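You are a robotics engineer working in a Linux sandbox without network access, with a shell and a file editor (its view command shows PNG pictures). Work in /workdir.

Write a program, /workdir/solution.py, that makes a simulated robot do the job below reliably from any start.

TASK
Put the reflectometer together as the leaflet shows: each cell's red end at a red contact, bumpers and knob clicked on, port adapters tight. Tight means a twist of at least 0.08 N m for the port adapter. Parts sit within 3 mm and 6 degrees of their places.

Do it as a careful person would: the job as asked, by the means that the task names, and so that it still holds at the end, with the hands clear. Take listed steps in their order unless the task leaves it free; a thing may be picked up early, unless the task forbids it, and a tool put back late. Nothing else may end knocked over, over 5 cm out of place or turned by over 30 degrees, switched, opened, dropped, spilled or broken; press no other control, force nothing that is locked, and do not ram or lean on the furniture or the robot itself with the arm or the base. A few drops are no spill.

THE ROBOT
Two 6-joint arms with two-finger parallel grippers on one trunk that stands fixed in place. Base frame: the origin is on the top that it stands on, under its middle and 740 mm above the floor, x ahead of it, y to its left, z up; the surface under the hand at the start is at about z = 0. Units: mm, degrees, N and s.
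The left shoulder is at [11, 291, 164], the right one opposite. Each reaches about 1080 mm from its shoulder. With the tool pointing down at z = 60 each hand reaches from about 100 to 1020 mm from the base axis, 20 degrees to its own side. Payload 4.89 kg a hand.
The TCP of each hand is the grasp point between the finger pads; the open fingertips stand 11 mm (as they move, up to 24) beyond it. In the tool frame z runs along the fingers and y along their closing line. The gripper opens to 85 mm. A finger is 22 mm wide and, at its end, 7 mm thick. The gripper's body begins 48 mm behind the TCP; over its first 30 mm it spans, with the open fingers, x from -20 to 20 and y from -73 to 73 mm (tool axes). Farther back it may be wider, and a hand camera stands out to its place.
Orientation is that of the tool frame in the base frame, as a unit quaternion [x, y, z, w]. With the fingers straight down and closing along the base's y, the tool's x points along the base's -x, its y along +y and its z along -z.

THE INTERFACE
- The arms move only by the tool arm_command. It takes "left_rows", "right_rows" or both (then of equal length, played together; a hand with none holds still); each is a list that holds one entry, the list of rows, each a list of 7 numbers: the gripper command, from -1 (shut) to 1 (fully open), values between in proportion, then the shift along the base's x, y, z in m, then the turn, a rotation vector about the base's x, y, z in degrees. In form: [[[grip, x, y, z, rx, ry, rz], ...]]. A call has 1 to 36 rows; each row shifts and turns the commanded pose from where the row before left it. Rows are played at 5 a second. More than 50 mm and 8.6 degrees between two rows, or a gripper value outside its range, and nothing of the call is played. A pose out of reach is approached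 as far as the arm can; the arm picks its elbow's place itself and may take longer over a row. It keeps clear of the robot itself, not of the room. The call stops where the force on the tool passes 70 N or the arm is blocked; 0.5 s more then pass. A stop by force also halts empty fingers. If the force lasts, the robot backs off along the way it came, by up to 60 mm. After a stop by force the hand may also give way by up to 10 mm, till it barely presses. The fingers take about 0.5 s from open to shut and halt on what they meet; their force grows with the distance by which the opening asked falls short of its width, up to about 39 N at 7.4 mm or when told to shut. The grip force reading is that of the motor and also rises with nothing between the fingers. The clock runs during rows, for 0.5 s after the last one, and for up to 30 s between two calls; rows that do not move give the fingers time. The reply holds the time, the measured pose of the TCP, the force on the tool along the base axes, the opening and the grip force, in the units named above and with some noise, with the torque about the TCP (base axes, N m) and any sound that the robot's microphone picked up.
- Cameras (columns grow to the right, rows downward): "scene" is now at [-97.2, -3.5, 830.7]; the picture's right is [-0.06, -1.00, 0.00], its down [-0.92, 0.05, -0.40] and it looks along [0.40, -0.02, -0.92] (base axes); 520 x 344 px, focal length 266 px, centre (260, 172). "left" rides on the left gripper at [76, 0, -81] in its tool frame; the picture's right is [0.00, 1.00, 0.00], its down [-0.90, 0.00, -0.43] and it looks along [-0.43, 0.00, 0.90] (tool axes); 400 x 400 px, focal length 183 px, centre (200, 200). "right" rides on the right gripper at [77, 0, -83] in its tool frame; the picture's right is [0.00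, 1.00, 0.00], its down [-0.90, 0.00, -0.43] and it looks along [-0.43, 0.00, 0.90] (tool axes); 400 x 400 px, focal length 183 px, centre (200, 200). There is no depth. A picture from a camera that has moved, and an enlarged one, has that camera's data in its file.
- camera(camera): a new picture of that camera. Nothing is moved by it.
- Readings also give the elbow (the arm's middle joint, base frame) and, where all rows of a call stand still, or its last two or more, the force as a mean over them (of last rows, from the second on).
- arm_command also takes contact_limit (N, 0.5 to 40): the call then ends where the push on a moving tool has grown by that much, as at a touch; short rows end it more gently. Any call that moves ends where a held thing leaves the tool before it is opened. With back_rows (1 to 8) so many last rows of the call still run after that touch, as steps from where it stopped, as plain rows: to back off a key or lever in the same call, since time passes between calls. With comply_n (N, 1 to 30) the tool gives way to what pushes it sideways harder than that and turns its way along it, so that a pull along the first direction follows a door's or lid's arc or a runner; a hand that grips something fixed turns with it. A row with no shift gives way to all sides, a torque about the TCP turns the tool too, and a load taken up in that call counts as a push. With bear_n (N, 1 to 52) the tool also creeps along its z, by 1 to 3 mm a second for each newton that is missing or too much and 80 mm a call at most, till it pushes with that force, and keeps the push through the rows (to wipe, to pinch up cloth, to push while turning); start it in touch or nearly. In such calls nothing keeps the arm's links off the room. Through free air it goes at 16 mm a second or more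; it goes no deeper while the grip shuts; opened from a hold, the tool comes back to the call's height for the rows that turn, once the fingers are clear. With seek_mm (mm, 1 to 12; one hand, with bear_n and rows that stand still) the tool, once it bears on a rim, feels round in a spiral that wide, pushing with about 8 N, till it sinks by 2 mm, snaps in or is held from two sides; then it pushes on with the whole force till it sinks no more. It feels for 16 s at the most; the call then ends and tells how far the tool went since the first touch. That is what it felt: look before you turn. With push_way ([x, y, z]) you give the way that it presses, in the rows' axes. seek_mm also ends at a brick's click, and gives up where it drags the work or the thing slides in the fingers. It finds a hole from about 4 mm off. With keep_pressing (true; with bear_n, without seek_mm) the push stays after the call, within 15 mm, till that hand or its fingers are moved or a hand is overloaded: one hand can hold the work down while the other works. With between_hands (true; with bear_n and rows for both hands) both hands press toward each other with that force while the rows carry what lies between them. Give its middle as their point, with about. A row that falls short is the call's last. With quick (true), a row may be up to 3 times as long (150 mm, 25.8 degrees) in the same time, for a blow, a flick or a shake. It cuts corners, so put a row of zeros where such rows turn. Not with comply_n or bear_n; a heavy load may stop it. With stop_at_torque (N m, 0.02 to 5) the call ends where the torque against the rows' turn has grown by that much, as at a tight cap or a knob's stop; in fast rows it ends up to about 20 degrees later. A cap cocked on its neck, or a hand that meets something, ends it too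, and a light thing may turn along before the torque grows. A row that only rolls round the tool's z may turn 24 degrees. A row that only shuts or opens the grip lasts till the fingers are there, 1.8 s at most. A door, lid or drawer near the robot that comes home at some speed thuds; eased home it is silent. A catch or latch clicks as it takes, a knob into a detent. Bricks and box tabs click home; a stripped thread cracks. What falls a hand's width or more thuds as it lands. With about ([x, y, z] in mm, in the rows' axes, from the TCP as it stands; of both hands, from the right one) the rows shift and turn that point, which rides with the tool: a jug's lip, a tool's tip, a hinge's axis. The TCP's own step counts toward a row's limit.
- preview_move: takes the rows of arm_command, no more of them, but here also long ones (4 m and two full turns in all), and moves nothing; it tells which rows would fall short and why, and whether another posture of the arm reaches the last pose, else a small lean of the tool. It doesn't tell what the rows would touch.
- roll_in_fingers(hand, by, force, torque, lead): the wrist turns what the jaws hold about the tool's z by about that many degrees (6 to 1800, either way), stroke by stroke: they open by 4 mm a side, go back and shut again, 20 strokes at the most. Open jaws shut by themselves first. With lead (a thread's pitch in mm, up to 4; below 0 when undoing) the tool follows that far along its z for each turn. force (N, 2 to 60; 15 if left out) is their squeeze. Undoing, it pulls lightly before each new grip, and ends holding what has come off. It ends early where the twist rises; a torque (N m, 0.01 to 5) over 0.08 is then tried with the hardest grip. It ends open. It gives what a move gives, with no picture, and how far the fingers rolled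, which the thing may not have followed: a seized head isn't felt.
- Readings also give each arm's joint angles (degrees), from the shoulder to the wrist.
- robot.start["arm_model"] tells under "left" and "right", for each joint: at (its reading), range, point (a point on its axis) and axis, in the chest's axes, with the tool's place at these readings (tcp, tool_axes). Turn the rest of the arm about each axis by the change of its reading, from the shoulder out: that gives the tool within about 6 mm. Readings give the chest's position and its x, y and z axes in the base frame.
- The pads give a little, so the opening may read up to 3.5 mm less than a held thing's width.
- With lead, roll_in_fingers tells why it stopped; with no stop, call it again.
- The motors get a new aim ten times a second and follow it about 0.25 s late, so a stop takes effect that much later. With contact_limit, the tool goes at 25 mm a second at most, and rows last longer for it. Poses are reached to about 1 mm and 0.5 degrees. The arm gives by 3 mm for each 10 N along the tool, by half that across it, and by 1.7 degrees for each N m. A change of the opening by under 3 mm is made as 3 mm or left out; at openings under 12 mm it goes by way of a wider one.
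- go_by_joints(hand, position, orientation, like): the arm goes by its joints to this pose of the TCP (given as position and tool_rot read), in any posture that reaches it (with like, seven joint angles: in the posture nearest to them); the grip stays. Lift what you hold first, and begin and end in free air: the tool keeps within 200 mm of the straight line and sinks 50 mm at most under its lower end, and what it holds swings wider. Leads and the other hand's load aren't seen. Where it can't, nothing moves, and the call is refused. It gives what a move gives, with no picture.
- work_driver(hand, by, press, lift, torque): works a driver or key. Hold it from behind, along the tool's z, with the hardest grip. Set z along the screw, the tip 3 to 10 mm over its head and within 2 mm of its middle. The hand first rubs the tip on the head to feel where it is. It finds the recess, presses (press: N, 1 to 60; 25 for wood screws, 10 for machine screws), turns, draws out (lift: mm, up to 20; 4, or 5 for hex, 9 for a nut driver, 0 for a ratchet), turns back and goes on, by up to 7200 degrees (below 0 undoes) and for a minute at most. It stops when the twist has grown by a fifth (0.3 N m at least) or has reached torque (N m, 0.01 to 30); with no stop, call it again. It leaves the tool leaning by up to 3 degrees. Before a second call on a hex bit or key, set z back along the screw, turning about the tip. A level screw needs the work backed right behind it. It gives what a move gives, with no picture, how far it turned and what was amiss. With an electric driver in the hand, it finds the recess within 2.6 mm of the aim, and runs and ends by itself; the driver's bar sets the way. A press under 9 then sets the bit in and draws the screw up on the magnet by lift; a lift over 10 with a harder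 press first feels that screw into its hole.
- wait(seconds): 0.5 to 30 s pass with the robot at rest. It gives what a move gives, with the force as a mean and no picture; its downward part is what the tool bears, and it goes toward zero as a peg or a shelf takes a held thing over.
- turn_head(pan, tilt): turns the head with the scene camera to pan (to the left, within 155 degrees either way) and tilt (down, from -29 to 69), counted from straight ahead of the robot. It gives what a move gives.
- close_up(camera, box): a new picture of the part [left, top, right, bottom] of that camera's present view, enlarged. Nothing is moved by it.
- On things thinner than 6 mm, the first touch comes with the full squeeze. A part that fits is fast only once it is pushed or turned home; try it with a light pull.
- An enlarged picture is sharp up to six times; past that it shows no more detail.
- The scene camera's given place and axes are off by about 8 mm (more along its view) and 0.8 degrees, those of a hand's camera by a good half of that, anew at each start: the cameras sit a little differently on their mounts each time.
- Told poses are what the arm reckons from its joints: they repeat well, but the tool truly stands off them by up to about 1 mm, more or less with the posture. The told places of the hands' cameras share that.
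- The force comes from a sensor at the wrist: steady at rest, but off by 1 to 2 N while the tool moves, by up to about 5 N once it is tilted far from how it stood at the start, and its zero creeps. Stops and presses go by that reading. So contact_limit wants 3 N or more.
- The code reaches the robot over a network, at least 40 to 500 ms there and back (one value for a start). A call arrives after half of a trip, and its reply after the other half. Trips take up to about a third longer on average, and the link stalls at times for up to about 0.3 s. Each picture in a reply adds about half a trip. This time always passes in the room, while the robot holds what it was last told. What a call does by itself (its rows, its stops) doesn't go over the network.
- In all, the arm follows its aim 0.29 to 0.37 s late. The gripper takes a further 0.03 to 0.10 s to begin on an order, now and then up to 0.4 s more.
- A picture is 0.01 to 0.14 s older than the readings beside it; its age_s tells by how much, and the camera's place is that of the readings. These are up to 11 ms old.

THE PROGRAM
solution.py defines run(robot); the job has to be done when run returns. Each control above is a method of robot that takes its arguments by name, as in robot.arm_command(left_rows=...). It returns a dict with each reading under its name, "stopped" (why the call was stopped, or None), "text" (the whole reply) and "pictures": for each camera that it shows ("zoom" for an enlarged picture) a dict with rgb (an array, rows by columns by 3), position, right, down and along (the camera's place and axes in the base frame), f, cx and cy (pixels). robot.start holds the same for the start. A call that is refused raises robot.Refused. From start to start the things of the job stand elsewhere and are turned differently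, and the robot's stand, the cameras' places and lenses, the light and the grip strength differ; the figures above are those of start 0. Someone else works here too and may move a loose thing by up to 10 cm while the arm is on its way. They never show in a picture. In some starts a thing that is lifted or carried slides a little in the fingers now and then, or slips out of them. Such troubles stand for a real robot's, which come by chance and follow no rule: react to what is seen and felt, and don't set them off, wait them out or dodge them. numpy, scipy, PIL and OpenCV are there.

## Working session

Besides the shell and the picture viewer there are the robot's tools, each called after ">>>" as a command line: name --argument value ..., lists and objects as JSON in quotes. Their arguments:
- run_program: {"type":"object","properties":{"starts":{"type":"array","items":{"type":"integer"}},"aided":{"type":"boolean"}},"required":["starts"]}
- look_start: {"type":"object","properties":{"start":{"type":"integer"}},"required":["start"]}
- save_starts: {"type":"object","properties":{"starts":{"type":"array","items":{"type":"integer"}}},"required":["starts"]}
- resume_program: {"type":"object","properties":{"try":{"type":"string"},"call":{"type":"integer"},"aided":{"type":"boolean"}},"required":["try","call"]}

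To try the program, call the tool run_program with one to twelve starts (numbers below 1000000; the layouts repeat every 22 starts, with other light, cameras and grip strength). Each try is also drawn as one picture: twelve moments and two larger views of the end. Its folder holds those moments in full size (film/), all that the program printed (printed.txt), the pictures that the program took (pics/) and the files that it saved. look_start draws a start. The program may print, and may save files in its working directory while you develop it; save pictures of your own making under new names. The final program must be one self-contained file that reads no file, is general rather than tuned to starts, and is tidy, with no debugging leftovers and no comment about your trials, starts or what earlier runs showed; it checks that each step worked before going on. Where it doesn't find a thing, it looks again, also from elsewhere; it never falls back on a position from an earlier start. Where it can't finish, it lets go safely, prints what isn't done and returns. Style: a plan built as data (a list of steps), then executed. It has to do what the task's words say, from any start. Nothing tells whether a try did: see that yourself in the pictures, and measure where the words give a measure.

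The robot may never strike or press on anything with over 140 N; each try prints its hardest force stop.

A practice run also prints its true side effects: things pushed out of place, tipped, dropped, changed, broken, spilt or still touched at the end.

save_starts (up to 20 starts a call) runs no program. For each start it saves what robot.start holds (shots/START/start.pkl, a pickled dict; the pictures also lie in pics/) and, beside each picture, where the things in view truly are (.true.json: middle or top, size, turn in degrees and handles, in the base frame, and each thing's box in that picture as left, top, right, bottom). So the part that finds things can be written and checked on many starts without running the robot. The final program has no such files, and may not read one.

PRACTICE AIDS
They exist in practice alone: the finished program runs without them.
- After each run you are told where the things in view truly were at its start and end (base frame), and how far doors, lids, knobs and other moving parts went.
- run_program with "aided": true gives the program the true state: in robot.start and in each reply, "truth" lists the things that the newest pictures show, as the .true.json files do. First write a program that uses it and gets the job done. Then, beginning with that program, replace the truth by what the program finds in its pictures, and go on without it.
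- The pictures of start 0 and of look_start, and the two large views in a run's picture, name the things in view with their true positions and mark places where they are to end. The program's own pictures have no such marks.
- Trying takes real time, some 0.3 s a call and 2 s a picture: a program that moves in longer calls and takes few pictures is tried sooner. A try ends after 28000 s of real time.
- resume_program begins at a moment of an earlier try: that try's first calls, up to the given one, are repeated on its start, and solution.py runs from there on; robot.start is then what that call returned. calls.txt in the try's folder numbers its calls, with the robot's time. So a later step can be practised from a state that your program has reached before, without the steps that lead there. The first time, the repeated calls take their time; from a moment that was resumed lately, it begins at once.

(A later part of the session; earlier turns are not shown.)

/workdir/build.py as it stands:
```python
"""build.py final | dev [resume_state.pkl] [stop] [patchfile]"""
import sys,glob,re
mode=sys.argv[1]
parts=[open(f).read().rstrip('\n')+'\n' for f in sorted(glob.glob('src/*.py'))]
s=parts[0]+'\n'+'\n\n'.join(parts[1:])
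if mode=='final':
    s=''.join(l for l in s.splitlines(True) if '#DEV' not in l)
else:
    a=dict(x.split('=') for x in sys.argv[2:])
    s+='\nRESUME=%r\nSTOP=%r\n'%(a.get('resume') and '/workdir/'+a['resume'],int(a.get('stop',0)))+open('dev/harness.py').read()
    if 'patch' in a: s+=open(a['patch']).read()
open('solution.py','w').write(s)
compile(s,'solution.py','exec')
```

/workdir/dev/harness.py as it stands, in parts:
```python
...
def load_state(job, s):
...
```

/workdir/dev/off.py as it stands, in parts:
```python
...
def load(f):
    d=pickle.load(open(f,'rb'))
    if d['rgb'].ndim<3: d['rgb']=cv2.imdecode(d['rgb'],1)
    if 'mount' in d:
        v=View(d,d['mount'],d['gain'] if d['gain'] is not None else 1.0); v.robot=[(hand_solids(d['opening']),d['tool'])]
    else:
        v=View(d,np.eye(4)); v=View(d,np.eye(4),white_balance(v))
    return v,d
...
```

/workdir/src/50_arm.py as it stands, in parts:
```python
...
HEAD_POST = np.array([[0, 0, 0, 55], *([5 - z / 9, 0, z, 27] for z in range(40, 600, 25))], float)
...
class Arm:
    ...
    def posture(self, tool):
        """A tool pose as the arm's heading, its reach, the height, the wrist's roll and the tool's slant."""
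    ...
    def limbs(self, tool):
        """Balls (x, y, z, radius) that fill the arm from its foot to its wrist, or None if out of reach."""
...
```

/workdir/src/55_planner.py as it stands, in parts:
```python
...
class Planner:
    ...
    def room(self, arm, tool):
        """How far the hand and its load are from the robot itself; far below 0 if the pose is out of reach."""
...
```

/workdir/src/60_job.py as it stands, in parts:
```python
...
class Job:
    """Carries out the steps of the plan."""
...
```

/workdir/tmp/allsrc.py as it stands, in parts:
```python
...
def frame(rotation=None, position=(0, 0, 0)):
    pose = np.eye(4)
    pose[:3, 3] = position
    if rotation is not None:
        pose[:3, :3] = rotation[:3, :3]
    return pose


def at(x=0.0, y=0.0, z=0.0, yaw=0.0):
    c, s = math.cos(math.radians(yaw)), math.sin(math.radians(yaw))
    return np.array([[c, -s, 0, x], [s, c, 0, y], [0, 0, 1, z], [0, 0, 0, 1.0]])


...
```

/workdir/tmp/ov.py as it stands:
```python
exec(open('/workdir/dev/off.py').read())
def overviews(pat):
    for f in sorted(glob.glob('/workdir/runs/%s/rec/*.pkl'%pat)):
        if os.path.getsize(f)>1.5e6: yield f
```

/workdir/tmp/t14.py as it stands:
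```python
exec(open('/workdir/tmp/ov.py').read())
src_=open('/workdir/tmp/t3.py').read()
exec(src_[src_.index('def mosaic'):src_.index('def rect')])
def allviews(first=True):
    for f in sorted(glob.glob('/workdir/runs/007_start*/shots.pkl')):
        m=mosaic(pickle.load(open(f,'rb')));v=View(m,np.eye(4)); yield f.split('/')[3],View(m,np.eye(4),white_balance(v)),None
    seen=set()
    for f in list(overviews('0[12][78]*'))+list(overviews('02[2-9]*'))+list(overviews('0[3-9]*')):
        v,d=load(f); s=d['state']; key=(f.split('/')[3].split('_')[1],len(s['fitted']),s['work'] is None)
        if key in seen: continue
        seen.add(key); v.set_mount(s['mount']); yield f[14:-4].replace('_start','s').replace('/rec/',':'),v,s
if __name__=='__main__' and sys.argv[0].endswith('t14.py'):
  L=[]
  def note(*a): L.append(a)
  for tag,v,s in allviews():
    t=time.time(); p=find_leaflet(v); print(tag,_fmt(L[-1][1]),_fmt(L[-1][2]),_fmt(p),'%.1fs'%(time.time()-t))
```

```bash
cd /workdir && timeout 550 python3 tmp/t14.py 2>&1 | awk '{print}' | sed 's/ 0.00 / /g; s/ t0.00//g' | cut -c1-90 | paste - - | head -70
```

```text
007_start1 <484.00 96.00 y0.00> 0.68 <484.07 96.90 y-0.46> 2.2s	007_start24 <500.00 -16.00 y0.00> 0.70 <500.28 -14.73 y-0.33> 1.9s
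007_start26 <524.00 80.00 y0.00> 0.70 <523.09 79.93 y-0.05> 1.8s	007_start29 <532.00 -16.00 y0.00> 0.67 <528.53 -21.73 y0.53> 1.9s
007_start31 <516.00 -96.00 y0.00> 0.70 <517.04 -95.72 y-0.41> 1.8s	007_start5 <524.00 -8.00 y0.00> 0.69 <519.78 -10.69 y-0.75> 1.9s
007_start6 <508.00 -104.00 y3.00> 0.68 <506.94 -105.44 y2.05> 1.9s	007_start8 <516.00 -96.00 y0.00> 0.69 <518.63 -95.59 y-0.06> 1.9s
017s1:0011 <484.00 96.00 y0.00> 0.67 <485.33 101.58 y-0.24> 2.0s	017s1:0117 <508.00 88.00 y0.00> 0.67 <509.98 91.43 y-0.07> 1.8s
017s24:0012 <500.00 -16.00 y0.00> 0.71 <499.89 -14.91 y-0.53> 1.8s	017s24:0094 <508.00 -8.00 y0.00> 0.70 <510.70 -10.72 y-0.12> 1.9s
017s26:0013 <524.00 80.00 y0.00> 0.71 <523.02 83.70 y0.06> 1.7s	017s26:0208 <324.00 216.00 y12.00> 0.26 None 1.8s
017s5:0012 <524.00 -8.00 y0.00> 0.69 <519.88 -10.48 y-0.77> 1.8s	018s0:0013 <484.00 -8.00 y0.00> 0.69 <480.95 -12.74 y0.31> 1.7s
018s0:0127 <508.00 -8.00 y0.00> 0.71 <509.48 -6.50 y0.66> 1.7s	018s0:0669 <508.00 -8.00 y0.00> 0.71 <509.43 -6.49 y0.64> 1.7s
018s1:0427 <508.00 96.00 y0.00> 0.67 <509.93 93.04 y-0.12> 1.7s	018s29:0012 <532.00 -16.00 y0.00> 0.67 <525.38 -19.54 y-0.45> 1.8s
018s31:0012 <516.00 -96.00 y0.00> 0.69 <516.80 -94.77 y-0.80> 2.5s	018s31:0127 <508.00 -104.00 y0.00> 0.68 <510.23 -103.47 y-0.13> 1.9s
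018s31:0241 <508.00 -104.00 y0.00> 0.68 <510.37 -103.42 y-0.13> 1.9s	018s5:0158 <516.00 -8.00 y0.00> 0.70 <512.36 -9.64 y-0.27> 1.8s
018s6:0013 <508.00 -104.00 y3.00> 0.69 <506.48 -105.93 y2.23> 1.8s	018s6:0156 <508.00 -104.00 y0.00> 0.70 <509.82 -104.60 y1.20> 1.8s
018s8:0012 <524.00 -96.00 y0.00> 0.70 <520.13 -95.31 y-0.18> 1.7s	018s8:0051 <516.00 -112.00 y0.00> 0.71 <513.81 -109.87 y-0.55> 2.2s
018s8:0520 <452.00 -312.00 y12.00> 0.68 <454.75 -314.55 y13.99> 1.9s	022s10:0012 <508.00 -120.00 y0.00> 0.69 <507.95 -120.58 y0.37> 1.9s
022s10:0050 <508.00 -112.00 y0.00> 0.71 <509.94 -111.95 y0.28> 1.9s	022s10:0147 <628.00 64.00 y12.00> 0.23 None 2.0s
022s11:0012 <516.00 -16.00 y0.00> 0.69 <512.21 -17.11 y0.84> 2.0s	022s11:0199 <508.00 -8.00 y0.00> 0.69 <510.71 -11.63 y0.24> 2.0s
022s11:0340 <508.00 -8.00 y0.00> 0.69 <510.74 -11.70 y0.25> 2.0s	022s12:0011 <508.00 40.00 y-3.00> 0.71 <511.80 41.03 y-2.80> 1.9s
022s12:0199 <508.00 48.00 y-3.00> 0.72 <509.46 45.87 y-2.30> 2.0s	022s12:0313 <508.00 48.00 y-3.00> 0.72 <509.43 45.89 y-2.33> 2.0s
022s12:0395 <508.00 48.00 y-3.00> 0.72 <509.32 45.85 y-2.36> 2.0s	022s13:0011 <500.00 -112.00 y0.00> 0.70 <496.77 -107.50 y0.33> 1.9s
023s10:0212 <508.00 -112.00 y0.00> 0.71 <510.03 -111.55 y0.46> 1.8s	023s10:0360 <508.00 -112.00 y0.00> 0.71 <509.91 -111.51 y0.45> 1.8s
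023s10:0583 <508.00 -112.00 y0.00> 0.71 <509.95 -111.46 y0.44> 1.8s	023s13:0175 <508.00 -104.00 y0.00> 0.69 <508.22 -108.83 y0.27> 2.0s
023s13:0367 <508.00 -104.00 y0.00> 0.69 <508.29 -108.62 y0.19> 1.8s	023s13:0585 <508.00 -104.00 y0.00> 0.69 <507.88 -108.45 y0.09> 1.8s
023s14:0011 <492.00 96.00 y0.00> 0.71 <490.33 97.62 y-0.16> 1.8s	023s14:0171 <508.00 88.00 y0.00> 0.71 <510.65 89.32 y-0.08> 1.7s
023s14:0318 <508.00 88.00 y0.00> 0.71 <510.59 89.26 y-0.07> 1.7s	023s14:0537 <508.00 88.00 y0.00> 0.71 <510.65 89.33 y-0.09> 1.8s
023s15:0012 <508.00 -24.00 y0.00> 0.69 <510.18 -24.17 y0.09> 1.8s	023s15:0192 <516.00 -8.00 y0.00> 0.69 <511.59 -12.68 y0.41> 1.9s
023s15:0349 <516.00 -8.00 y0.00> 0.69 <511.40 -12.67 y0.39> 1.9s	023s15:0573 <516.00 -8.00 y0.00> 0.69 <511.52 -12.71 y0.43> 2.1s
023s16:0012 <524.00 16.00 y0.00> 0.70 <520.63 14.93 y-0.82> 1.8s	023s16:0177 <508.00 16.00 y0.00> 0.72 <506.62 18.38 y-1.01> 2.1s
023s16:0315 <508.00 16.00 y0.00> 0.72 <506.67 18.40 y-1.02> 1.9s	023s16:0538 <508.00 16.00 y0.00> 0.72 <506.60 18.40 y-1.02> 1.9s
023s17:0011 <492.00 -48.00 y0.00> 0.69 <494.61 -46.48 y-0.89> 2.4s	023s18:0012 <508.00 48.00 y0.00> 0.68 <509.52 47.41 y-0.07> 2.5s
023s18:0171 <516.00 40.00 y0.00> 0.68 <511.98 39.92 y-0.14> 2.3s	023s18:0291 <516.00 40.00 y0.00> 0.68 <512.08 39.93 y-0.22> 2.0s
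023s18:0354 <516.00 40.00 y0.00> 0.68 <512.18 40.08 y-0.26> 2.1s	023s18:0574 <516.00 40.00 y0.00> 0.68 <511.89 40.00 y-0.22> 2.5s
023s19:0011 <492.00 -96.00 y-3.00> 0.70 <491.67 -95.25 y-2.11> 2.5s	023s19:0188 <508.00 -88.00 y0.00> 0.70 <504.59 -90.40 y-0.95> 2.1s
023s19:0327 <508.00 -88.00 y0.00> 0.70 <504.68 -90.50 y-0.92> 2.0s	023s19:0544 <508.00 -88.00 y0.00> 0.70 <504.65 -90.45 y-0.95> 1.9s
023s20:0012 <516.00 0.00 y0.00> 0.68 <513.26 -2.88 y-0.88> 1.9s	023s21:0012 <492.00 16.00 y-3.00> 0.69 <494.00 13.67 y-3.52> 2.2s
023s21:0199 <508.00 8.00 y-3.00> 0.70 <505.20 6.71 y-3.34> 2.0s	023s21:0353 <508.00 8.00 y-3.00> 0.69 <505.24 6.88 y-3.48> 2.5s
023s21:0663 <508.00 8.00 y-3.00> 0.69 <505.16 6.71 y-3.39> 2.7s	025s22:0011 <484.00 0.00 y0.00> 0.70 <487.03 3.10 y0.25> 2.6s
025s22:0186 <508.00 -8.00 y0.00> 0.71 <508.47 -9.89 y0.30> 2.6s	025s22:0349 <508.00 -8.00 y0.00> 0.71 <508.48 -9.76 y0.26> 2.0s
025s22:0579 <508.00 -8.00 y0.00> 0.71 <508.51 -9.71 y0.28> 1.9s	025s23:0012 <508.00 72.00 y0.00> 0.72 <509.68 74.92 y0.09> 1.9s
025s23:0195 <516.00 88.00 y0.00> 0.72 <513.08 85.14 y0.30> 2.4s	025s23:0324 <516.00 88.00 y0.00> 0.72 <513.04 85.16 y0.31> 2.4s
025s23:0384 <516.00 88.00 y0.00> 0.72 <513.21 85.12 y0.31> 2.4s	025s23:0606 <516.00 88.00 y0.00> 0.72 <513.10 85.18 y0.23> 1.8s
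025s25:0012 <484.00 -120.00 y-3.00> 0.69 <484.18 -116.54 y-1.89> 1.8s	025s25:0184 <508.00 -128.00 y0.00> 0.72 <507.51 -126.87 y-0.93> 2.3s
025s25:0341 <508.00 -128.00 y0.00> 0.72 <507.49 -126.83 y-0.93> 2.5s	025s25:0581 <508.00 -128.00 y0.00> 0.72 <507.52 -126.96 y-0.91> 1.9s
025s27:0012 <508.00 -8.00 y0.00> 0.69 <505.44 -5.50 y0.25> 2.6s	025s27:0175 <516.00 -8.00 y0.00> 0.69 <511.02 -10.58 y-0.55> 2.6s
025s27:0346 <516.00 -8.00 y0.00> 0.69 <510.96 -10.60 y-0.54> 2.6s	025s27:0585 <516.00 -8.00 y0.00> 0.69 <510.94 -10.60 y-0.55> 1.8s
025s28:0016 <508.00 -104.00 y0.00> 0.70 <504.67 -102.05 y0.39> 1.8s	025s28:0244 <516.00 -104.00 y0.00> 0.70 <512.03 -102.95 y0.62> 1.7s
025s28:0407 <516.00 -104.00 y0.00> 0.70 <512.04 -102.95 y0.61> 1.8s	025s28:0646 <516.00 -104.00 y0.00> 0.70 <511.93 -102.94 y0.61> 1.8s
025s30:0013 <532.00 -112.00 y0.00> 0.69 <529.01 -108.77 y-0.35> 1.8s	025s30:0187 <516.00 -112.00 y0.00> 0.71 <514.17 -111.74 y-0.68> 1.8s
025s30:0348 <516.00 -112.00 y0.00> 0.71 <514.25 -111.82 y-0.66> 1.8s	025s30:0567 <516.00 -112.00 y0.00> 0.71 <514.26 -111.76 y-0.69> 1.8s
025s39:0012 <500.00 -56.00 y-3.00> 0.73 <495.74 -54.93 y-1.33> 1.7s	025s39:0050 <508.00 -48.00 y-3.00> 0.71 <504.47 -53.69 y-1.83> 1.8s
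025s39:0232 <508.00 -48.00 y-3.00> 0.71 <504.63 -53.62 y-1.86> 1.8s	025s39:0380 <508.00 -48.00 y-3.00> 0.71 <504.57 -53.64 y-1.84> 1.8s
025s39:0538 <508.00 -48.00 y-3.00> 0.71 <504.39 -53.66 y-1.81> 1.8s	025s42:0011 <508.00 0.00 y0.00> 0.67 <507.67 0.73 y-0.31> 1.8s
025s42:0198 <508.00 -8.00 y0.00> 0.68 <510.33 -8.27 y-0.25> 1.7s	025s42:0344 <508.00 -8.00 y0.00> 0.68 <510.35 -8.20 y-0.29> 1.8s
025s42:0562 <508.00 -8.00 y0.00> 0.68 <510.21 -8.25 y-0.24> 1.8s	025s46:0012 <524.00 -8.00 y0.00> 0.71 <526.42 -9.12 y-0.44> 1.8s
025s46:0192 <516.00 -8.00 y0.00> 0.72 <514.43 -7.81 y0.50> 1.7s	025s46:0341 <516.00 -8.00 y0.00> 0.72 <514.40 -7.78 y0.47> 1.7s
025s46:0569 <516.00 -8.00 y0.00> 0.72 <514.41 -7.78 y0.54> 1.7s	025s48:0012 <508.00 72.00 y0.00> 0.71 <506.98 71.15 y0.00> 1.8s
025s48:0196 <508.00 72.00 y0.00> 0.71 <510.32 70.96 y0.45> 1.8s	025s48:0344 <508.00 72.00 y0.00> 0.71 <510.41 70.99 y0.45> 2.0s
025s48:0569 <508.00 72.00 y0.00> 0.71 <510.46 70.99 y0.45> 1.9s	025s51:0012 <524.00 -16.00 y0.00> 0.69 <518.52 -18.51 y-0.66> 1.9s
025s51:0179 <508.00 -16.00 y0.00> 0.69 <510.52 -12.33 y-0.55> 1.9s	025s51:0346 <508.00 -16.00 y0.00> 0.69 <510.55 -12.40 y-0.52> 1.8s
025s51:0568 <508.00 -16.00 y0.00> 0.69 <510.67 -12.37 y-0.52> 1.7s	025s53:0012 <508.00 -104.00 y0.00> 0.71 <505.04 -105.41 y1.09> 1.8s
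025s53:0256 <508.00 -104.00 y3.00> 0.69 <510.34 -102.16 y1.73> 1.7s	025s53:0288 <508.00 -104.00 y3.00> 0.69 <510.36 -102.16 y1.71> 1.8s
025s53:0518 <508.00 -104.00 y3.00> 0.69 <510.31 -102.20 y1.75> 1.7s	025s53:0746 <508.00 -104.00 y3.00> 0.69 <510.35 -102.18 y1.73> 1.8s
026s42:0056 <508.00 -8.00 y0.00> 0.68 <510.39 -8.31 y-0.24> 1.8s	
```

```bash
cd /workdir && cat tmp/drop.py > tmp/p.py; echo 'RNG=np.random.default_rng(1); LEAN=(40,62); HEIGHT=(45,85); SEQ=[(ADAPTER,4),(CAPS["red"],3),(CAPS["blue"],2),(KNOB,3),(BUMPER,3)]' >> tmp/p.py; python3 build.py dev resume=runs/025_start42/state_02.pkl patch=tmp/p.py
```

```text
(no output)
```

>>> resume_program --try "025_start42" --call 50

```text
start 42: the program ran to its end; ended at 760 s after 341 calls; force stops 0; side effects: none; picture: runs/027_start42/film.png
truly, at the start (base frame, mm): back shell middle [231.0, 13.0, 22.0], turned -5.0 degrees; banded cell middle [207.0, -112.0, 9.0], turned 73.0 degrees; banded cell middle [265.0, -233.0, 15.0], turned 175.0 degrees; banded cell middle [124.0, -130.0, 9.0], turned 8.0 degrees; laser module middle [532.0, -305.0, 9.0], turned 111.0 degrees; detector module middle [501.0, -421.0, 9.0], turned 146.0 degrees; keypad board middle [411.0, 337.0, 29.0], turned 81.0 degrees; display module middle [435.0, -143.0, 6.0], turned 174.0 degrees; blue key cap middle [439.0, -78.0, 10.0], turned 164.0 degrees; front shell middle [227.0, 282.0, 14.0], turned -104.0 degrees; jog knob middle [356.0, -345.0, 7.0], turned 173.0 degrees; port adapter middle [452.0, -230.0, 10.0], turned 67.0 degrees; port adapter middle [381.0, -206.0, 10.0], turned 118.0 degrees; corner bumper middle [387.0, 76.0, 8.0], turned 126.0 degrees; corner bumper middle [419.0, 130.0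, 8.0], turned 67.0 degrees; corner bumper middle [399.0, -12.0, 8.0], turned -159.0 degrees
truly, at the end (base frame, mm): back shell middle [231.0, 13.0, 22.0], turned -5.0 degrees; banded cell middle [124.0, -130.0, 9.0], turned 8.0 degrees; laser module middle [532.0, -305.0, 9.0], turned 111.0 degrees; keypad board middle [411.0, 337.0, 29.0], turned 81.0 degrees; display module middle [435.0, -143.0, 6.0], turned 174.0 degrees; blue key cap middle [439.0, -78.0, 10.0], turned 164.0 degrees; red key cap middle [330.0, 141.0, 10.0], turned -153.0 degrees; front shell middle [227.0, 282.0, 14.0], turned -104.0 degrees; corner bumper middle [387.0, 76.0, 8.0], turned 126.0 degrees; corner bumper middle [419.0, 130.0, 8.0], turned 67.0 degrees; corner bumper middle [399.0, -12.0, 8.0], turned -159.0 degrees; corner bumper middle [449.0, -18.0, 8.0], turned -79.0 degrees; board rest middle [385.0, 304.0, 8.0], turned -87.0 degrees; cell rest middle [255.0, -195.0, 8.0], turned -90.0 degrees; leaflet middle [604.0, -10.0, 133.0], turned -90.0 degrees
```

```bash
cd /workdir; ./dl 027
```

```text
sighted <380.7 -206.3 0.0 y90.0 t0.0> 0.99 @0005 | pick  right grip(0,0,y0,w19.5) lie 0 True 0.14 | again <380.6 -206.2 -0.3 y90.0 t0.0> 0.76 @0008 | RECOVERED t 144.60 | in hand 0.86 100 @0012 
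DROPPED port adapter 60.87 61.93 <370.0 -240.0 0.0 y80.0 t0.0> | spots 6 |  none, best fallen? 1 <407.42 -106.41 0.00 y-76.96 t0.01> 0.13 0.97 0.32 flat | examined 1 <372.9 -249.3 -0.0 y-67.5 t0.0> m0.84 @0029 | sighted <373.7 -249.2 0.0 y-67.5 t0.0> 0.71 @0034 | pick  right grip(0,0,y0,w19.5) lie 1 False 0.03 | again <373.5 -249.2 -0.8 y-68.1 t0.2> 0.63 @0037 | set down at <370.0 -260.0 0.0 y-80.0 t0.0> | in hand 0.70 64 @0043 | sighted <369.6 -261.6 0.0 y-79.8 t0.3> 0.95 @0050 | pick  right grip(0,0,y0,w19.5) lie 0 True 0.26 | again <369.6 -261.6 -0.4 y-79.8 t0.3> 0.74 @0053 | RECOVERED t 238.50 | in hand 0.91 107 @0057 
DROPPED port adapter 58.21 66.98 <370.0 -260.0 0.0 y-80.0 t0.0> | spots 6 | examined 2 <390.3 -273.5 -1.3 y0.0 t4.3> m0.87 @0069 | sighted <389.6 -273.6 -1.2 y0.0 t4.3> 0.60 @0074 | pick  right grip(0,0,y0,w19.5) lie 2 False 0.60 | again <391.2 -273.2 -0.8 y-0.0 t0.3> 0.76 @0077 | set down at <370.0 -260.0 0.0 y140.0 t0.0> | in hand 0.59 88 @0083 | sighted <370.0 -260.1 0.1 y140.3 t0.1> 0.59 @0090 | pick  right grip(0,0,y0,w19.5) lie 1 False 0.79 | again <370.1 -260.0 -1.4 y139.8 t0.2> 0.84 @0093 | set down at <370.0 -240.0 0.0 y140.0 t0.0> | in hand 0.91 101 @0099 | sighted <369.5 -240.2 1.0 y139.7 t0.0> 0.92 @0106 | pick  right grip(0,0,y0,w19.5) lie 0 True 0.09 | again <369.6 -239.7 -0.1 y139.7 t0.0> 0.81 @0109 | RECOVERED t 349.20 | in hand 0.96 108 @0113 
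DROPPED port adapter 40.61 66.53 <370.0 -240.0 0.0 y140.0 t0.0> | spots 6 | examined 0 <370.2 -248.2 0.0 y-0.0 t0.0> m0.93 @0125 | sighted <370.5 -248.3 0.0 y-0.0 t0.0> 0.99 @0130 | pick  right grip(0,0,y0,w19.5) lie 0 True 0.21 | again <370.4 -248.2 -0.6 y-0.0 t0.0> 0.69 @0133 | RECOVERED t 392.20 | in hand 0.77 102 @0137 
DROPPED port adapter 47.25 57.13 <370.0 -240.0 0.0 y-0.0 t0.0> | spots 6 |  none, best fallen? 1 <401.97 -122.85 -0.00 y163.98 t0.00> 0.37 1.00 0.27 flat |  none, best fallen? 0 <286.78 -35.53 7.80 y-1.86 t35.83> 0.36 0.65 0.36 | examined 1 <391.2 -236.3 -0.0 y48.7 t0.0> m0.85 @0159 | sighted <391.2 -236.3 0.0 y49.5 t0.0> 0.70 @0164 | pick  right grip(0,0,y0,w19.5) lie 1 False 0.72 | again <391.5 -236.6 -1.1 y49.6 t0.1> 0.84 @0167 | set down at <370.0 -240.0 0.0 y80.0 t0.0> | in hand 0.89 103 @0173 | sighted <369.1 -239.8 -0.4 y80.2 t0.2> 0.92 @0180 | pick  right grip(0,0,y0,w19.5) lie 0 True 0.16 | again <369.2 -239.7 -0.6 y80.2 t0.2> 0.80 @0183 | RECOVERED t 498.60 | in hand 0.97 106 @0187 | set down at <370.0 -240.0 0.0 y80.0 t0.0> | in hand 0.94 105 @0190 | sighted <219.5 -377.3 0.0 y135.0 t0.0> 0.93 @0202 | pick  left grip(0,0,y0,w14) lie 0 True 28.44 | again <219.4 -377.4 -0.3 y135.0 t0.0> 0.92 @0204 | RECOVERED t 546.30 | in hand 0.68 79 @0208 
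DROPPED red key cap 49.98 61.12 <330.0 140.0 0.0 y140.0 t0.0> | spots 2 | examined 1 <249.2 145.2 -0.9 y159.1 t4.6> m1.06 @0220 | sighted <249.2 145.0 -0.9 y159.5 t4.6> 0.72 @0225 | pick  left grip(0,0,y0,w16.5) lie 1 False 51.50 | again <249.2 145.1 0.3 y159.5 t5.3> 0.82 @0228 | set down at <330.0 140.0 0.0 y160.0 t0.0> | in hand 0.67 78 @0234 | sighted <330.4 138.7 1.3 y160.0 t0.3> 0.81 @0244 | pick  right grip(0,0,y0,w16.5) lie 1 False 2.35 | again <330.0 139.3 -1.1 y160.0 t3.5> 0.97 @0247 | set down at <330.0 140.0 0.0 y-0.0 t0.0> | in hand 0.47 73 @0253 | SETBACK the right arm did not get where it was sent | SETBACK the right arm did not get where it was sent | SETBACK the right arm did not get where it was sent | SETBACK the right arm did not get where it was sent | SETBACK the right arm did not get where it was sent | GAVE UP | SETBACK no hand can get at the blue key cap | SETBACK the right arm did not get where it was sent | SETBACK the right arm did not get where it was sent | SETBACK the right arm did not get where it was sent | SETBACK the right arm did not get where it was sent | SETBACK the right arm did not get where it was sent | GAVE UP | SETBACK the right arm did not get where it was sent | SETBACK the right arm did not get where it was sent | SETBACK the right arm did not get where it was sent | SETBACK the right arm did not get where it was sent | SETBACK the right arm did not get where it was sent | SETBACK the right arm did not get where it was sent | GAVE UP | SETBACK the right arm did not get where it was sent | SETBACK the right arm did not get where it was sent | SETBACK the right arm did not get where it was sent | SETBACK the right arm did not get where it was sent | SETBACK the right arm did not get where it was sent | SETBACK the right arm did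 not get where it was sent | GAVE UP 
```

```bash
cd /workdir && grep -n '#24[6-9]\|#25[0-9]\|#26[0-9]\|#27[0-5]' runs/027_start42/log.txt | cut -c1-420
```

```text
504:    #246 t632/572 r 11  [279.6, 157.4, 87.8] F [-0.1, 2.2, -2.1] Tz -0.14 o 24.80 0.00  
507:    #248 t635/576 r 9 {'contact_limit': 5} [302.8, 150.4, 52.0] F [-0.7, 2.5, -2.1] Tz -0.14 o 24.80 0.10  
508:    #249 t638/578 r 10 {'contact_limit': 4} [317.1, 144.6, 29.2] F [-0.5, 2.1, -2.5] Tz -0.12 o 24.80 0.00  
509:    #250 t639/580 r 1  [317.0, 144.6, 29.2] F [-0.1, 2.3, -2.2] Tz -0.15 o 14.00 29.50  
510:    #251 preview every row is in reach
512:    #252 t649/595 r 36  [310.0, 141.2, 85.7] F [-0.8, 3.8, -3.9] Tz -0.41 o 14.00 29.60  
517:    #254 t653/600 r 12 {'contact_limit': 5} [310.1, 141.5, 29.8] F [-1.3, 3.4, -3.7] Tz -0.36 o 14.00 30.20  
518:    #255 t655/603 r 7 {'contact_limit': 3} [310.2, 141.6, 24.5] F [-0.8, 3.7, -2.5] Tz -0.39 o 14.00 29.60 stopped in row 6 (right hand): the force on the tool changed by as much as was asked; the commanded pose now lies on the row's line, as far along as the tool got 
519:    #256 t656/604 r 1  [310.2, 141.6, 24.5] F [-1.0, 3.8, -3.2] Tz -0.41 o 24.80 0.10  
520:    #257 t658/606 r 8  [271.5, 142.7, 50.5] F [-0.5, 3.3, -3.8] Tz -0.37 o 24.80 0.10  
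523:    #258 preview right hand would fall short: row 1, 2 (row 1: the arm would meet the robot's body; short by 63.0 mm and 0.0 degrees; another posture of the arm reaches the last pose)
526:    #259 preview right hand would fall short: row 1, 2 (row 1: the arm would meet the robot's body; short by 63.0 mm and 0.0 degrees; another posture of the arm reaches the last pose)
529:    #260 preview right hand would fall short: row 1, 2 (row 1: the arm would meet the robot's body; short by 63.0 mm and 0.0 degrees; another posture of the arm reaches the last pose)
532:    #261 preview right hand would fall short: row 1, 2 (row 1: the arm would meet the robot's body; short by 63.0 mm and 0.0 degrees; another posture of the arm reaches the last pose)
535:    #262 preview right hand would fall short: row 1, 2 (row 1: the arm would meet the robot's body; short by 63.0 mm and 0.0 degrees; another posture of the arm reaches the last pose)
538:    #263 preview right hand would fall short: row 1, 2 (row 1: the arm would meet the robot's body; short by 63.0 mm and 0.0 degrees; another posture of the arm reaches the last pose)
541:    #264 preview right hand would fall short: row 1, 2 (row 1: the arm would meet the robot's body; short by 63.0 mm and 0.0 degrees; another posture of the arm reaches the last pose)
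544:    #265 t665/619 r 36  [270.2, 142.7, 51.6] F [-0.6, 3.2, -4.1] Tz -0.35 o 24.80 0.10  
547:    #266 t667/622 r 36  [270.2, 142.7, 51.7] F [-0.5, 2.9, -4.1] Tz -0.32 o 24.80 0.10  
550:    #267 t669/625 r 36  [270.2, 142.7, 51.7] F [-1.0, 3.2, -4.1] Tz -0.35 o 24.80 0.00  
553:    #268 t671/628 r 36  [270.2, 142.7, 51.7] F [-0.7, 3.5, -4.1] Tz -0.40 o 24.80 0.10  
556:    #269 t672/630 r 36  [270.2, 142.7, 51.7] F [-0.5, 3.2, -4.0] Tz -0.35 o 24.80 0.10  
557:    #270 t674/632 r 36  [270.2, 142.7, 51.7] F [-0.6, 3.1, -3.9] Tz -0.34 o 24.80 0.10  
558:    #271 t675/634 r 36  [270.2, 142.7, 51.7] F [-0.4, 3.2, -4.5] Tz -0.36 o 24.80 0.00  
560:    #272 preview right hand would fall short: row 1 (row 1: the arm would meet the robot's body; short by 61.0 mm and 0.0 degrees; another posture of the arm reaches the last pose)
563:    #273 preview right hand would fall short: row 1 (row 1: the arm would meet the robot's body; short by 61.0 mm and 0.0 degrees; another posture of the arm reaches the last pose)
566:    #274 preview right hand would fall short: row 1, 2 (row 1: the arm would meet the robot's body; short by 61.0 mm and 0.0 degrees; another posture of the arm reaches the last pose)
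569:    #275 preview right hand would fall short: row 1, 2 (row 1: the arm would meet the robot's body; short by 61.0 mm and 0.0 degrees; another posture of the arm reaches the last pose)
```

```bash
cd /workdir && cat dev/off.py | head -60; grep -n 'pick' runs/027_start42/log.txt | sed -n '21,26p'; ls runs/027_start42; grep -n '^25[5-7]\|^30[5-7]' runs/027_start42/calls.txt | cut -c1-300
```

```text
"""offline helpers"""
import sys, pickle, glob, os
sys.path.insert(0,'/workdir')
import numpy as np, cv2
src=''.join(open(f).read()+'\n\n' for f in sorted(glob.glob('/workdir/src/*.py')))
exec(compile(src,'allsrc','exec'))
open('/workdir/tmp/allsrc.py','w').write(src)
RESUME=None; STOP=0
exec(open('/workdir/dev/harness.py').read())
def note(*a): print(*[_fmt(x) for x in a])
_show=show
def show(*a): pass
def load(f):
    d=pickle.load(open(f,'rb'))
    if d['rgb'].ndim<3: d['rgb']=cv2.imdecode(d['rgb'],1)
    if 'mount' in d:
        v=View(d,d['mount'],d['gain'] if d['gain'] is not None else 1.0); v.robot=[(hand_solids(d['opening']),d['tool'])]
    else:
        v=View(d,np.eye(4)); v=View(d,np.eye(4),white_balance(v))
    return v,d
def overlay(view, solids, pose, others=(), k=2):
    im = (255 * (np.clip(view.rgb, 0, 255) / 255) ** .8).astype(np.uint8)
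    im = cv2.resize(im,None,fx=k,fy=k,interpolation=cv2.INTER_CUBIC)
    o = likeliest_outline(view, solids, pose, others, 0.8)
    if len(o.points):
        px = view.project(carry(pose, o.points)); t, f = o.match(pose, .6)
        ok = f & (norm(t - px, axis=1) < 1.6 * np.maximum(.7, .25 * o.scale))
        for p, a in zip((px+.5)*k-.5, ok):
            cv2.circle(im, tuple(np.round(p * 8).astype(int)), 8, (0, 255, 0) if a else (255, 0, 255), -1, cv2.LINE_AA, 3)
    return im
def save(ims,cols=3,out='/workdir/tmp/m.png'):
    h=max(i.shape[0] for i in ims); w=max(i.shape[1] for i in ims); cols=min(cols,len(ims))
    M=np.zeros((h*-(-len(ims)//cols),w*cols,3),np.uint8)
    for n,i in enumerate(ims): M[n//cols*h:n//cols*h+i.shape[0],n%cols*w:n%cols*w+i.shape[1]]=i
    cv2.imwrite(out,M[...,::-1])
def fitpar(make,par,views,pose,freedom,mf,its=4,fixed=(),pervw=True,search=1.5):
    par=dict(par);keys=[k for k in par if k not in fixed]
    for it in range(its):
        r=fit(views,make(par),pose,(),freedom,mount_freedom=mf);pose=r.pose
        rows=[];ms=[];ws=[]
        alt=[make({**par,k:par[k]+1e-4}) for k in keys];sol=make(par)
        for v in views:
            o=Outline(v,sol,pose,())
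            if not len(o.points): continue
            t,f=o.match(pose,search if it<its/2 else .7);m,J=edge_equations(o,pose,t)
            eye=carry(inv(pose),v.eye);D=[]
            for a in alt:
                P=np.vstack([s.edges(eye)[0] for s in a]);d=(P[o.index]-o.points)/1e-4
                d[norm(d,axis=1)>5]=0
                D.append(np.sum(d*J[:,:3],1))
            rows.append(np.c_[J,np.array(D).T]);ms.append(m);ws.append(f*o.strength*np.minimum(o.scale,4)**2)
        J=np.vstack(rows)*np.r_[freedom,mf,[1.5]*len(keys)];m=np.concatenate(ms);w0=np.concatenate(ws);x=np.zeros(J.shape[1])
        for lim in (1,.7,.5,.3,.3):
            w=w0/(1+((m-J@x)/lim)**2)**2
            H=J.T@(J*w[:,None])+np.eye(J.shape[1]);x=np.linalg.solve(H,J.T@(w*m))
        x=x*np.r_[freedom,mf,[1.5]*len(keys)];sd=np.sqrt(np.diag(np.linalg.inv(H)))[12:]*1.5
        for k,d in zip(keys,x[12:]): par[k]+=d
        pose=nudged(pose,x[:6]);mount=r.mount@frame(spin(x[9:12]),x[6:9])
        if any(mf):
            for v in views: v.set_mount(mount)
425:pick red key cap <219.43 -376.60 0.00 y135.00 t0.00> left grip(0,0,y0,w14) lie 0 True 32.99 [-69.19 801.37 29.99 -35.81 0.00 0.00] room 22.44
431:pick red key cap <219.52 -377.30 0.00 y135.00 t0.00> left grip(0,0,y0,w14) lie 0 True 28.44 [-69.20 802.08 29.99 -35.80 0.00 0.00] room 22.27
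472:pick red key cap <249.26 145.29 -0.93 y159.16 t4.65> left grip(0,0,y0,w16.5) lie 1 False 69.05 [-28.92 424.48 30.95 7.36 -0.49 -0.06] room 146.94
477:pick red key cap <249.27 145.05 -0.94 y159.55 t4.65> left grip(0,0,y0,w16.5) lie 1 False 51.50 [-27.54 493.15 28.66 5.13 -0.76 -0.09] room 136.22
494:pick red key cap <330.01 140.30 1.33 y160.07 t0.30> right grip(0,0,y0,w16.5) lie 1 False 6.98 [65.88 610.11 29.13 -84.91 0.04 -0.57] room 79.38
502:pick red key cap <330.44 138.76 1.33 y160.02 t0.30> right grip(0,0,y0,w16.5) lie 1 False 2.35 [65.78 608.78 29.13 -84.85 0.04 -0.57] room 80.05
calls.txt
film
film.png
fit
log.txt
pics
printed.txt
rec
solution.py
255:255 542.2 s arm_command
256:256 545.1 s arm_command
257:257 546.3 s arm_command
305:305 654.9 s arm_command
306:306 656.1 s arm_command
307:307 657.7 s arm_command
```

```bash
cd /workdir && sed -n '60,120p' dev/off.py; grep -l 'Planner\|Job(' tmp/*.py | head
```

```text
            for v in views: v.set_mount(mount)
    print('support',round(r.support,2),r.edges,'pose',pose[:3,3],round(yaw_of(pose),2),round(tilt_of(pose),2),'mount',mount[:3,3],spin_of(mount))
    print(', '.join(f'{k}={par[k]:.2f}'+('?' if s>.25 else '') for k,s in zip(keys,sd)))
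    return par,pose,mount
np.set_printoptions(precision=2,suppress=True,linewidth=200)
import re
KINDS={k.name:k for k in LOOSE+[BACK]}
def state_bodies(s, skip=None):
    out=[([so.moved(p) for n,p in s['fitted'] for so in KINDS[n].solids], s['work'])]
    return out+[(KINDS[n].solids,p) for n,p,c in s['loose'] if skip is None or norm((p-skip)[:2,3])>12]
def gather(name, runs):
    """(view, pose, others, tag) for each logged look at a kind"""
    out=[]
    for r in runs:
        r=glob.glob('/workdir/runs/%s*'%r)[0]; L=open(r+'/log.txt').read().splitlines()
        for i,l in enumerate(L):
            if re.match('(sighted|in hand|inspect) .*'+name,l):
                n=re.search(r'fit/(\d+)',L[i+1]).group(1); v,d=load(r+'/rec/%s.pkl'%n); s=d['state']
                kn=re.match(r'(?:sighted|in hand|inspect) ([a-z ]*[a-z])',l).group(1)
                if l.startswith('in hand'): p=d['tool']@d['hold']
                else:
                    x,y,z,yaw=map(float,re.search(r'<(\S+) (\S+) (\S+) y(\S+)',l).groups()); p=at(x,y,0,yaw)
                    if l.startswith('inspect'):
                        st=PLAN[len(s['fitted'])-1]; w=s['work']; p=at(*w[:2,3],0,yaw_of(w))@dict(s['fitted'])[st.base.name]@st.seat@at(0,0,0,yaw)
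                out.append((v,p,state_bodies(s,p if l.startswith('sighted') else None),kn,l.split()[0]))
    return out
def fitdims(make,par,data,its=6,free=(3,3,.3,.1,.1,3),fixed=()):
    par=dict(par);keys=[k for k in par if k not in fixed];poses=[d[1] for d in data]
    for it in range(its):
        rows=[];ms=[];ws=[];sup=[]
        for j,(v,_,others,kn,tag) in enumerate(data):
            sol=make(par,kn); r=fit([v],sol,shifted(poses[j],UP*(data[j][1]-poses[j])[2,3]),others,free); poses[j]=pose=r.pose; sup.append(r.support)
            o=Outline(v,sol,pose,others)
            if not len(o.points): continue
            t,f=o.match(pose,1.3 if it<its/2 else .6);m,J=edge_equations(o,pose,t)
            eye=carry(inv(pose),v.eye);D=[]
            for k in keys:
                P=np.vstack([s.edges(eye)[0] for s in make({**par,k:par[k]+1e-4},kn)]);d=(P[o.index]-o.points)/1e-4
                d[norm(d,axis=1)>5]=0; D.append(np.sum(d*J[:,:3],1))
            A=np.zeros((len(m),6*len(data)));A[:,6*j:6*j+6]=J[:,:6]*free*[1,1,.3,1,1,1]
            rows.append(np.c_[np.array(D).T*1.5,A]);ms.append(m);ws.append(f*o.strength*np.minimum(o.scale,4)**2)
        J=np.vstack(rows);m=np.concatenate(ms);w0=np.concatenate(ws);x=np.zeros(J.shape[1])
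        for lim in (1,.7,.5,.3,.3):
            w=w0/(1+((m-J@x)/lim)**2)**2;H=J.T@(J*w[:,None])+np.eye(J.shape[1]);x=np.linalg.solve(H,J.T@(w*m))
        sd=np.sqrt(np.diag(np.linalg.inv(H)))*1.5
        for k,d in zip(keys,x*1.5): par[k]+=d
    print('support',np.array(sup),'dz',np.array([(p-d[1])[2,3] for p,d in zip(poses,data)]))
    print(', '.join(f'{k}={par[k]:.2f}'+('?' if s>.25 else '') for k,s in zip(keys,sd)))
    return par,[overlay(d[0],make(par,d[3]),p,d[2],1) for d,p in zip(data,poses)]
os.path.exists('/workdir/tmp/m.png') and os.remove('/workdir/tmp/m.png')
tmp/allsrc.py
tmp/drop.py
tmp/p.py
tmp/p1.py
tmp/p2.py
tmp/p3.py
tmp/t5.py
```

```bash
cd /workdir && cat >> dev/off.py <<'E'
def offjob(rec):
    """a Job in the state of a recorded picture, without a robot"""
    class R:
        start=pickle.load(open(sorted(glob.glob('/workdir/shots/*/start.pkl'))[0],'rb')); Refused=KeyError
        def preview_move(s,**k): return {'text':''}
        def camera(s,camera): return {'pictures':{camera:s.start['pictures'].get('left') or s.start['pictures']['right']}}
    job=Job(R()); d=pickle.load(open(rec,'rb')); load_state(job,d.get('state',d))
    for a in job.rig.arms:
        if a.held: a.width=min((g.width for g in a.held.grips),key=lambda w:abs(w-d['opening']))
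    return job,d
E
cat > tmp/t30.py <<'E'
exec(open('dev/off.py').read())
job,d=offjob('runs/027_start42/rec/0253.pkl'); a=job.rig.arms[0]; P=job.planner
T=frame(d['tool'],[310.2,141.6,24.5])
for s in (0,20,47,70,105):
    t=T@at(z=-s); L=a.limbs(t); D=norm(L[:,None,:3]-HEAD_POST[:,:3],axis=2)-L[:,3:]-HEAD_POST[:,3]
    print(s,t[:3,3],a.posture(t),P.room(a,t),D.min(),L[np.unravel_index(D.argmin(),D.shape)[0]])
E
python3 tmp/t30.py
```

```text
0 [310.2 141.6  24.5] [ 70.96 546.95  24.5  121.25   0.27  -0.77] 38.453923817103686 38.453923817103686 [  23.95 -100.8   474.64   58.  ]
20 [293.78 141.53  35.92] [ 72.6  545.57  35.92 118.88   0.25  -0.78] 43.259757332549185 43.259757332549185 [  11.49 -112.74  484.82   58.  ]
47 [271.62 141.43  51.34] [ 74.83 544.48  51.34 115.53   0.22  -0.79] 52.733525297862 52.733525297862 [  -4.55 -129.98  497.79   58.  ]
70 [252.73 141.35  64.47] [ 76.76 544.27  64.47 112.55   0.19  -0.8 ] 64.76386194710719 64.76386194710719 [ -17.36 -145.48  508.03   58.  ]
105 [224.   141.23  84.45] [ 79.71 545.2   84.45 107.79   0.15  -0.81] 68.21964713067277 78.02275649190295 [126.48 -13.46 251.34  44.17]
```

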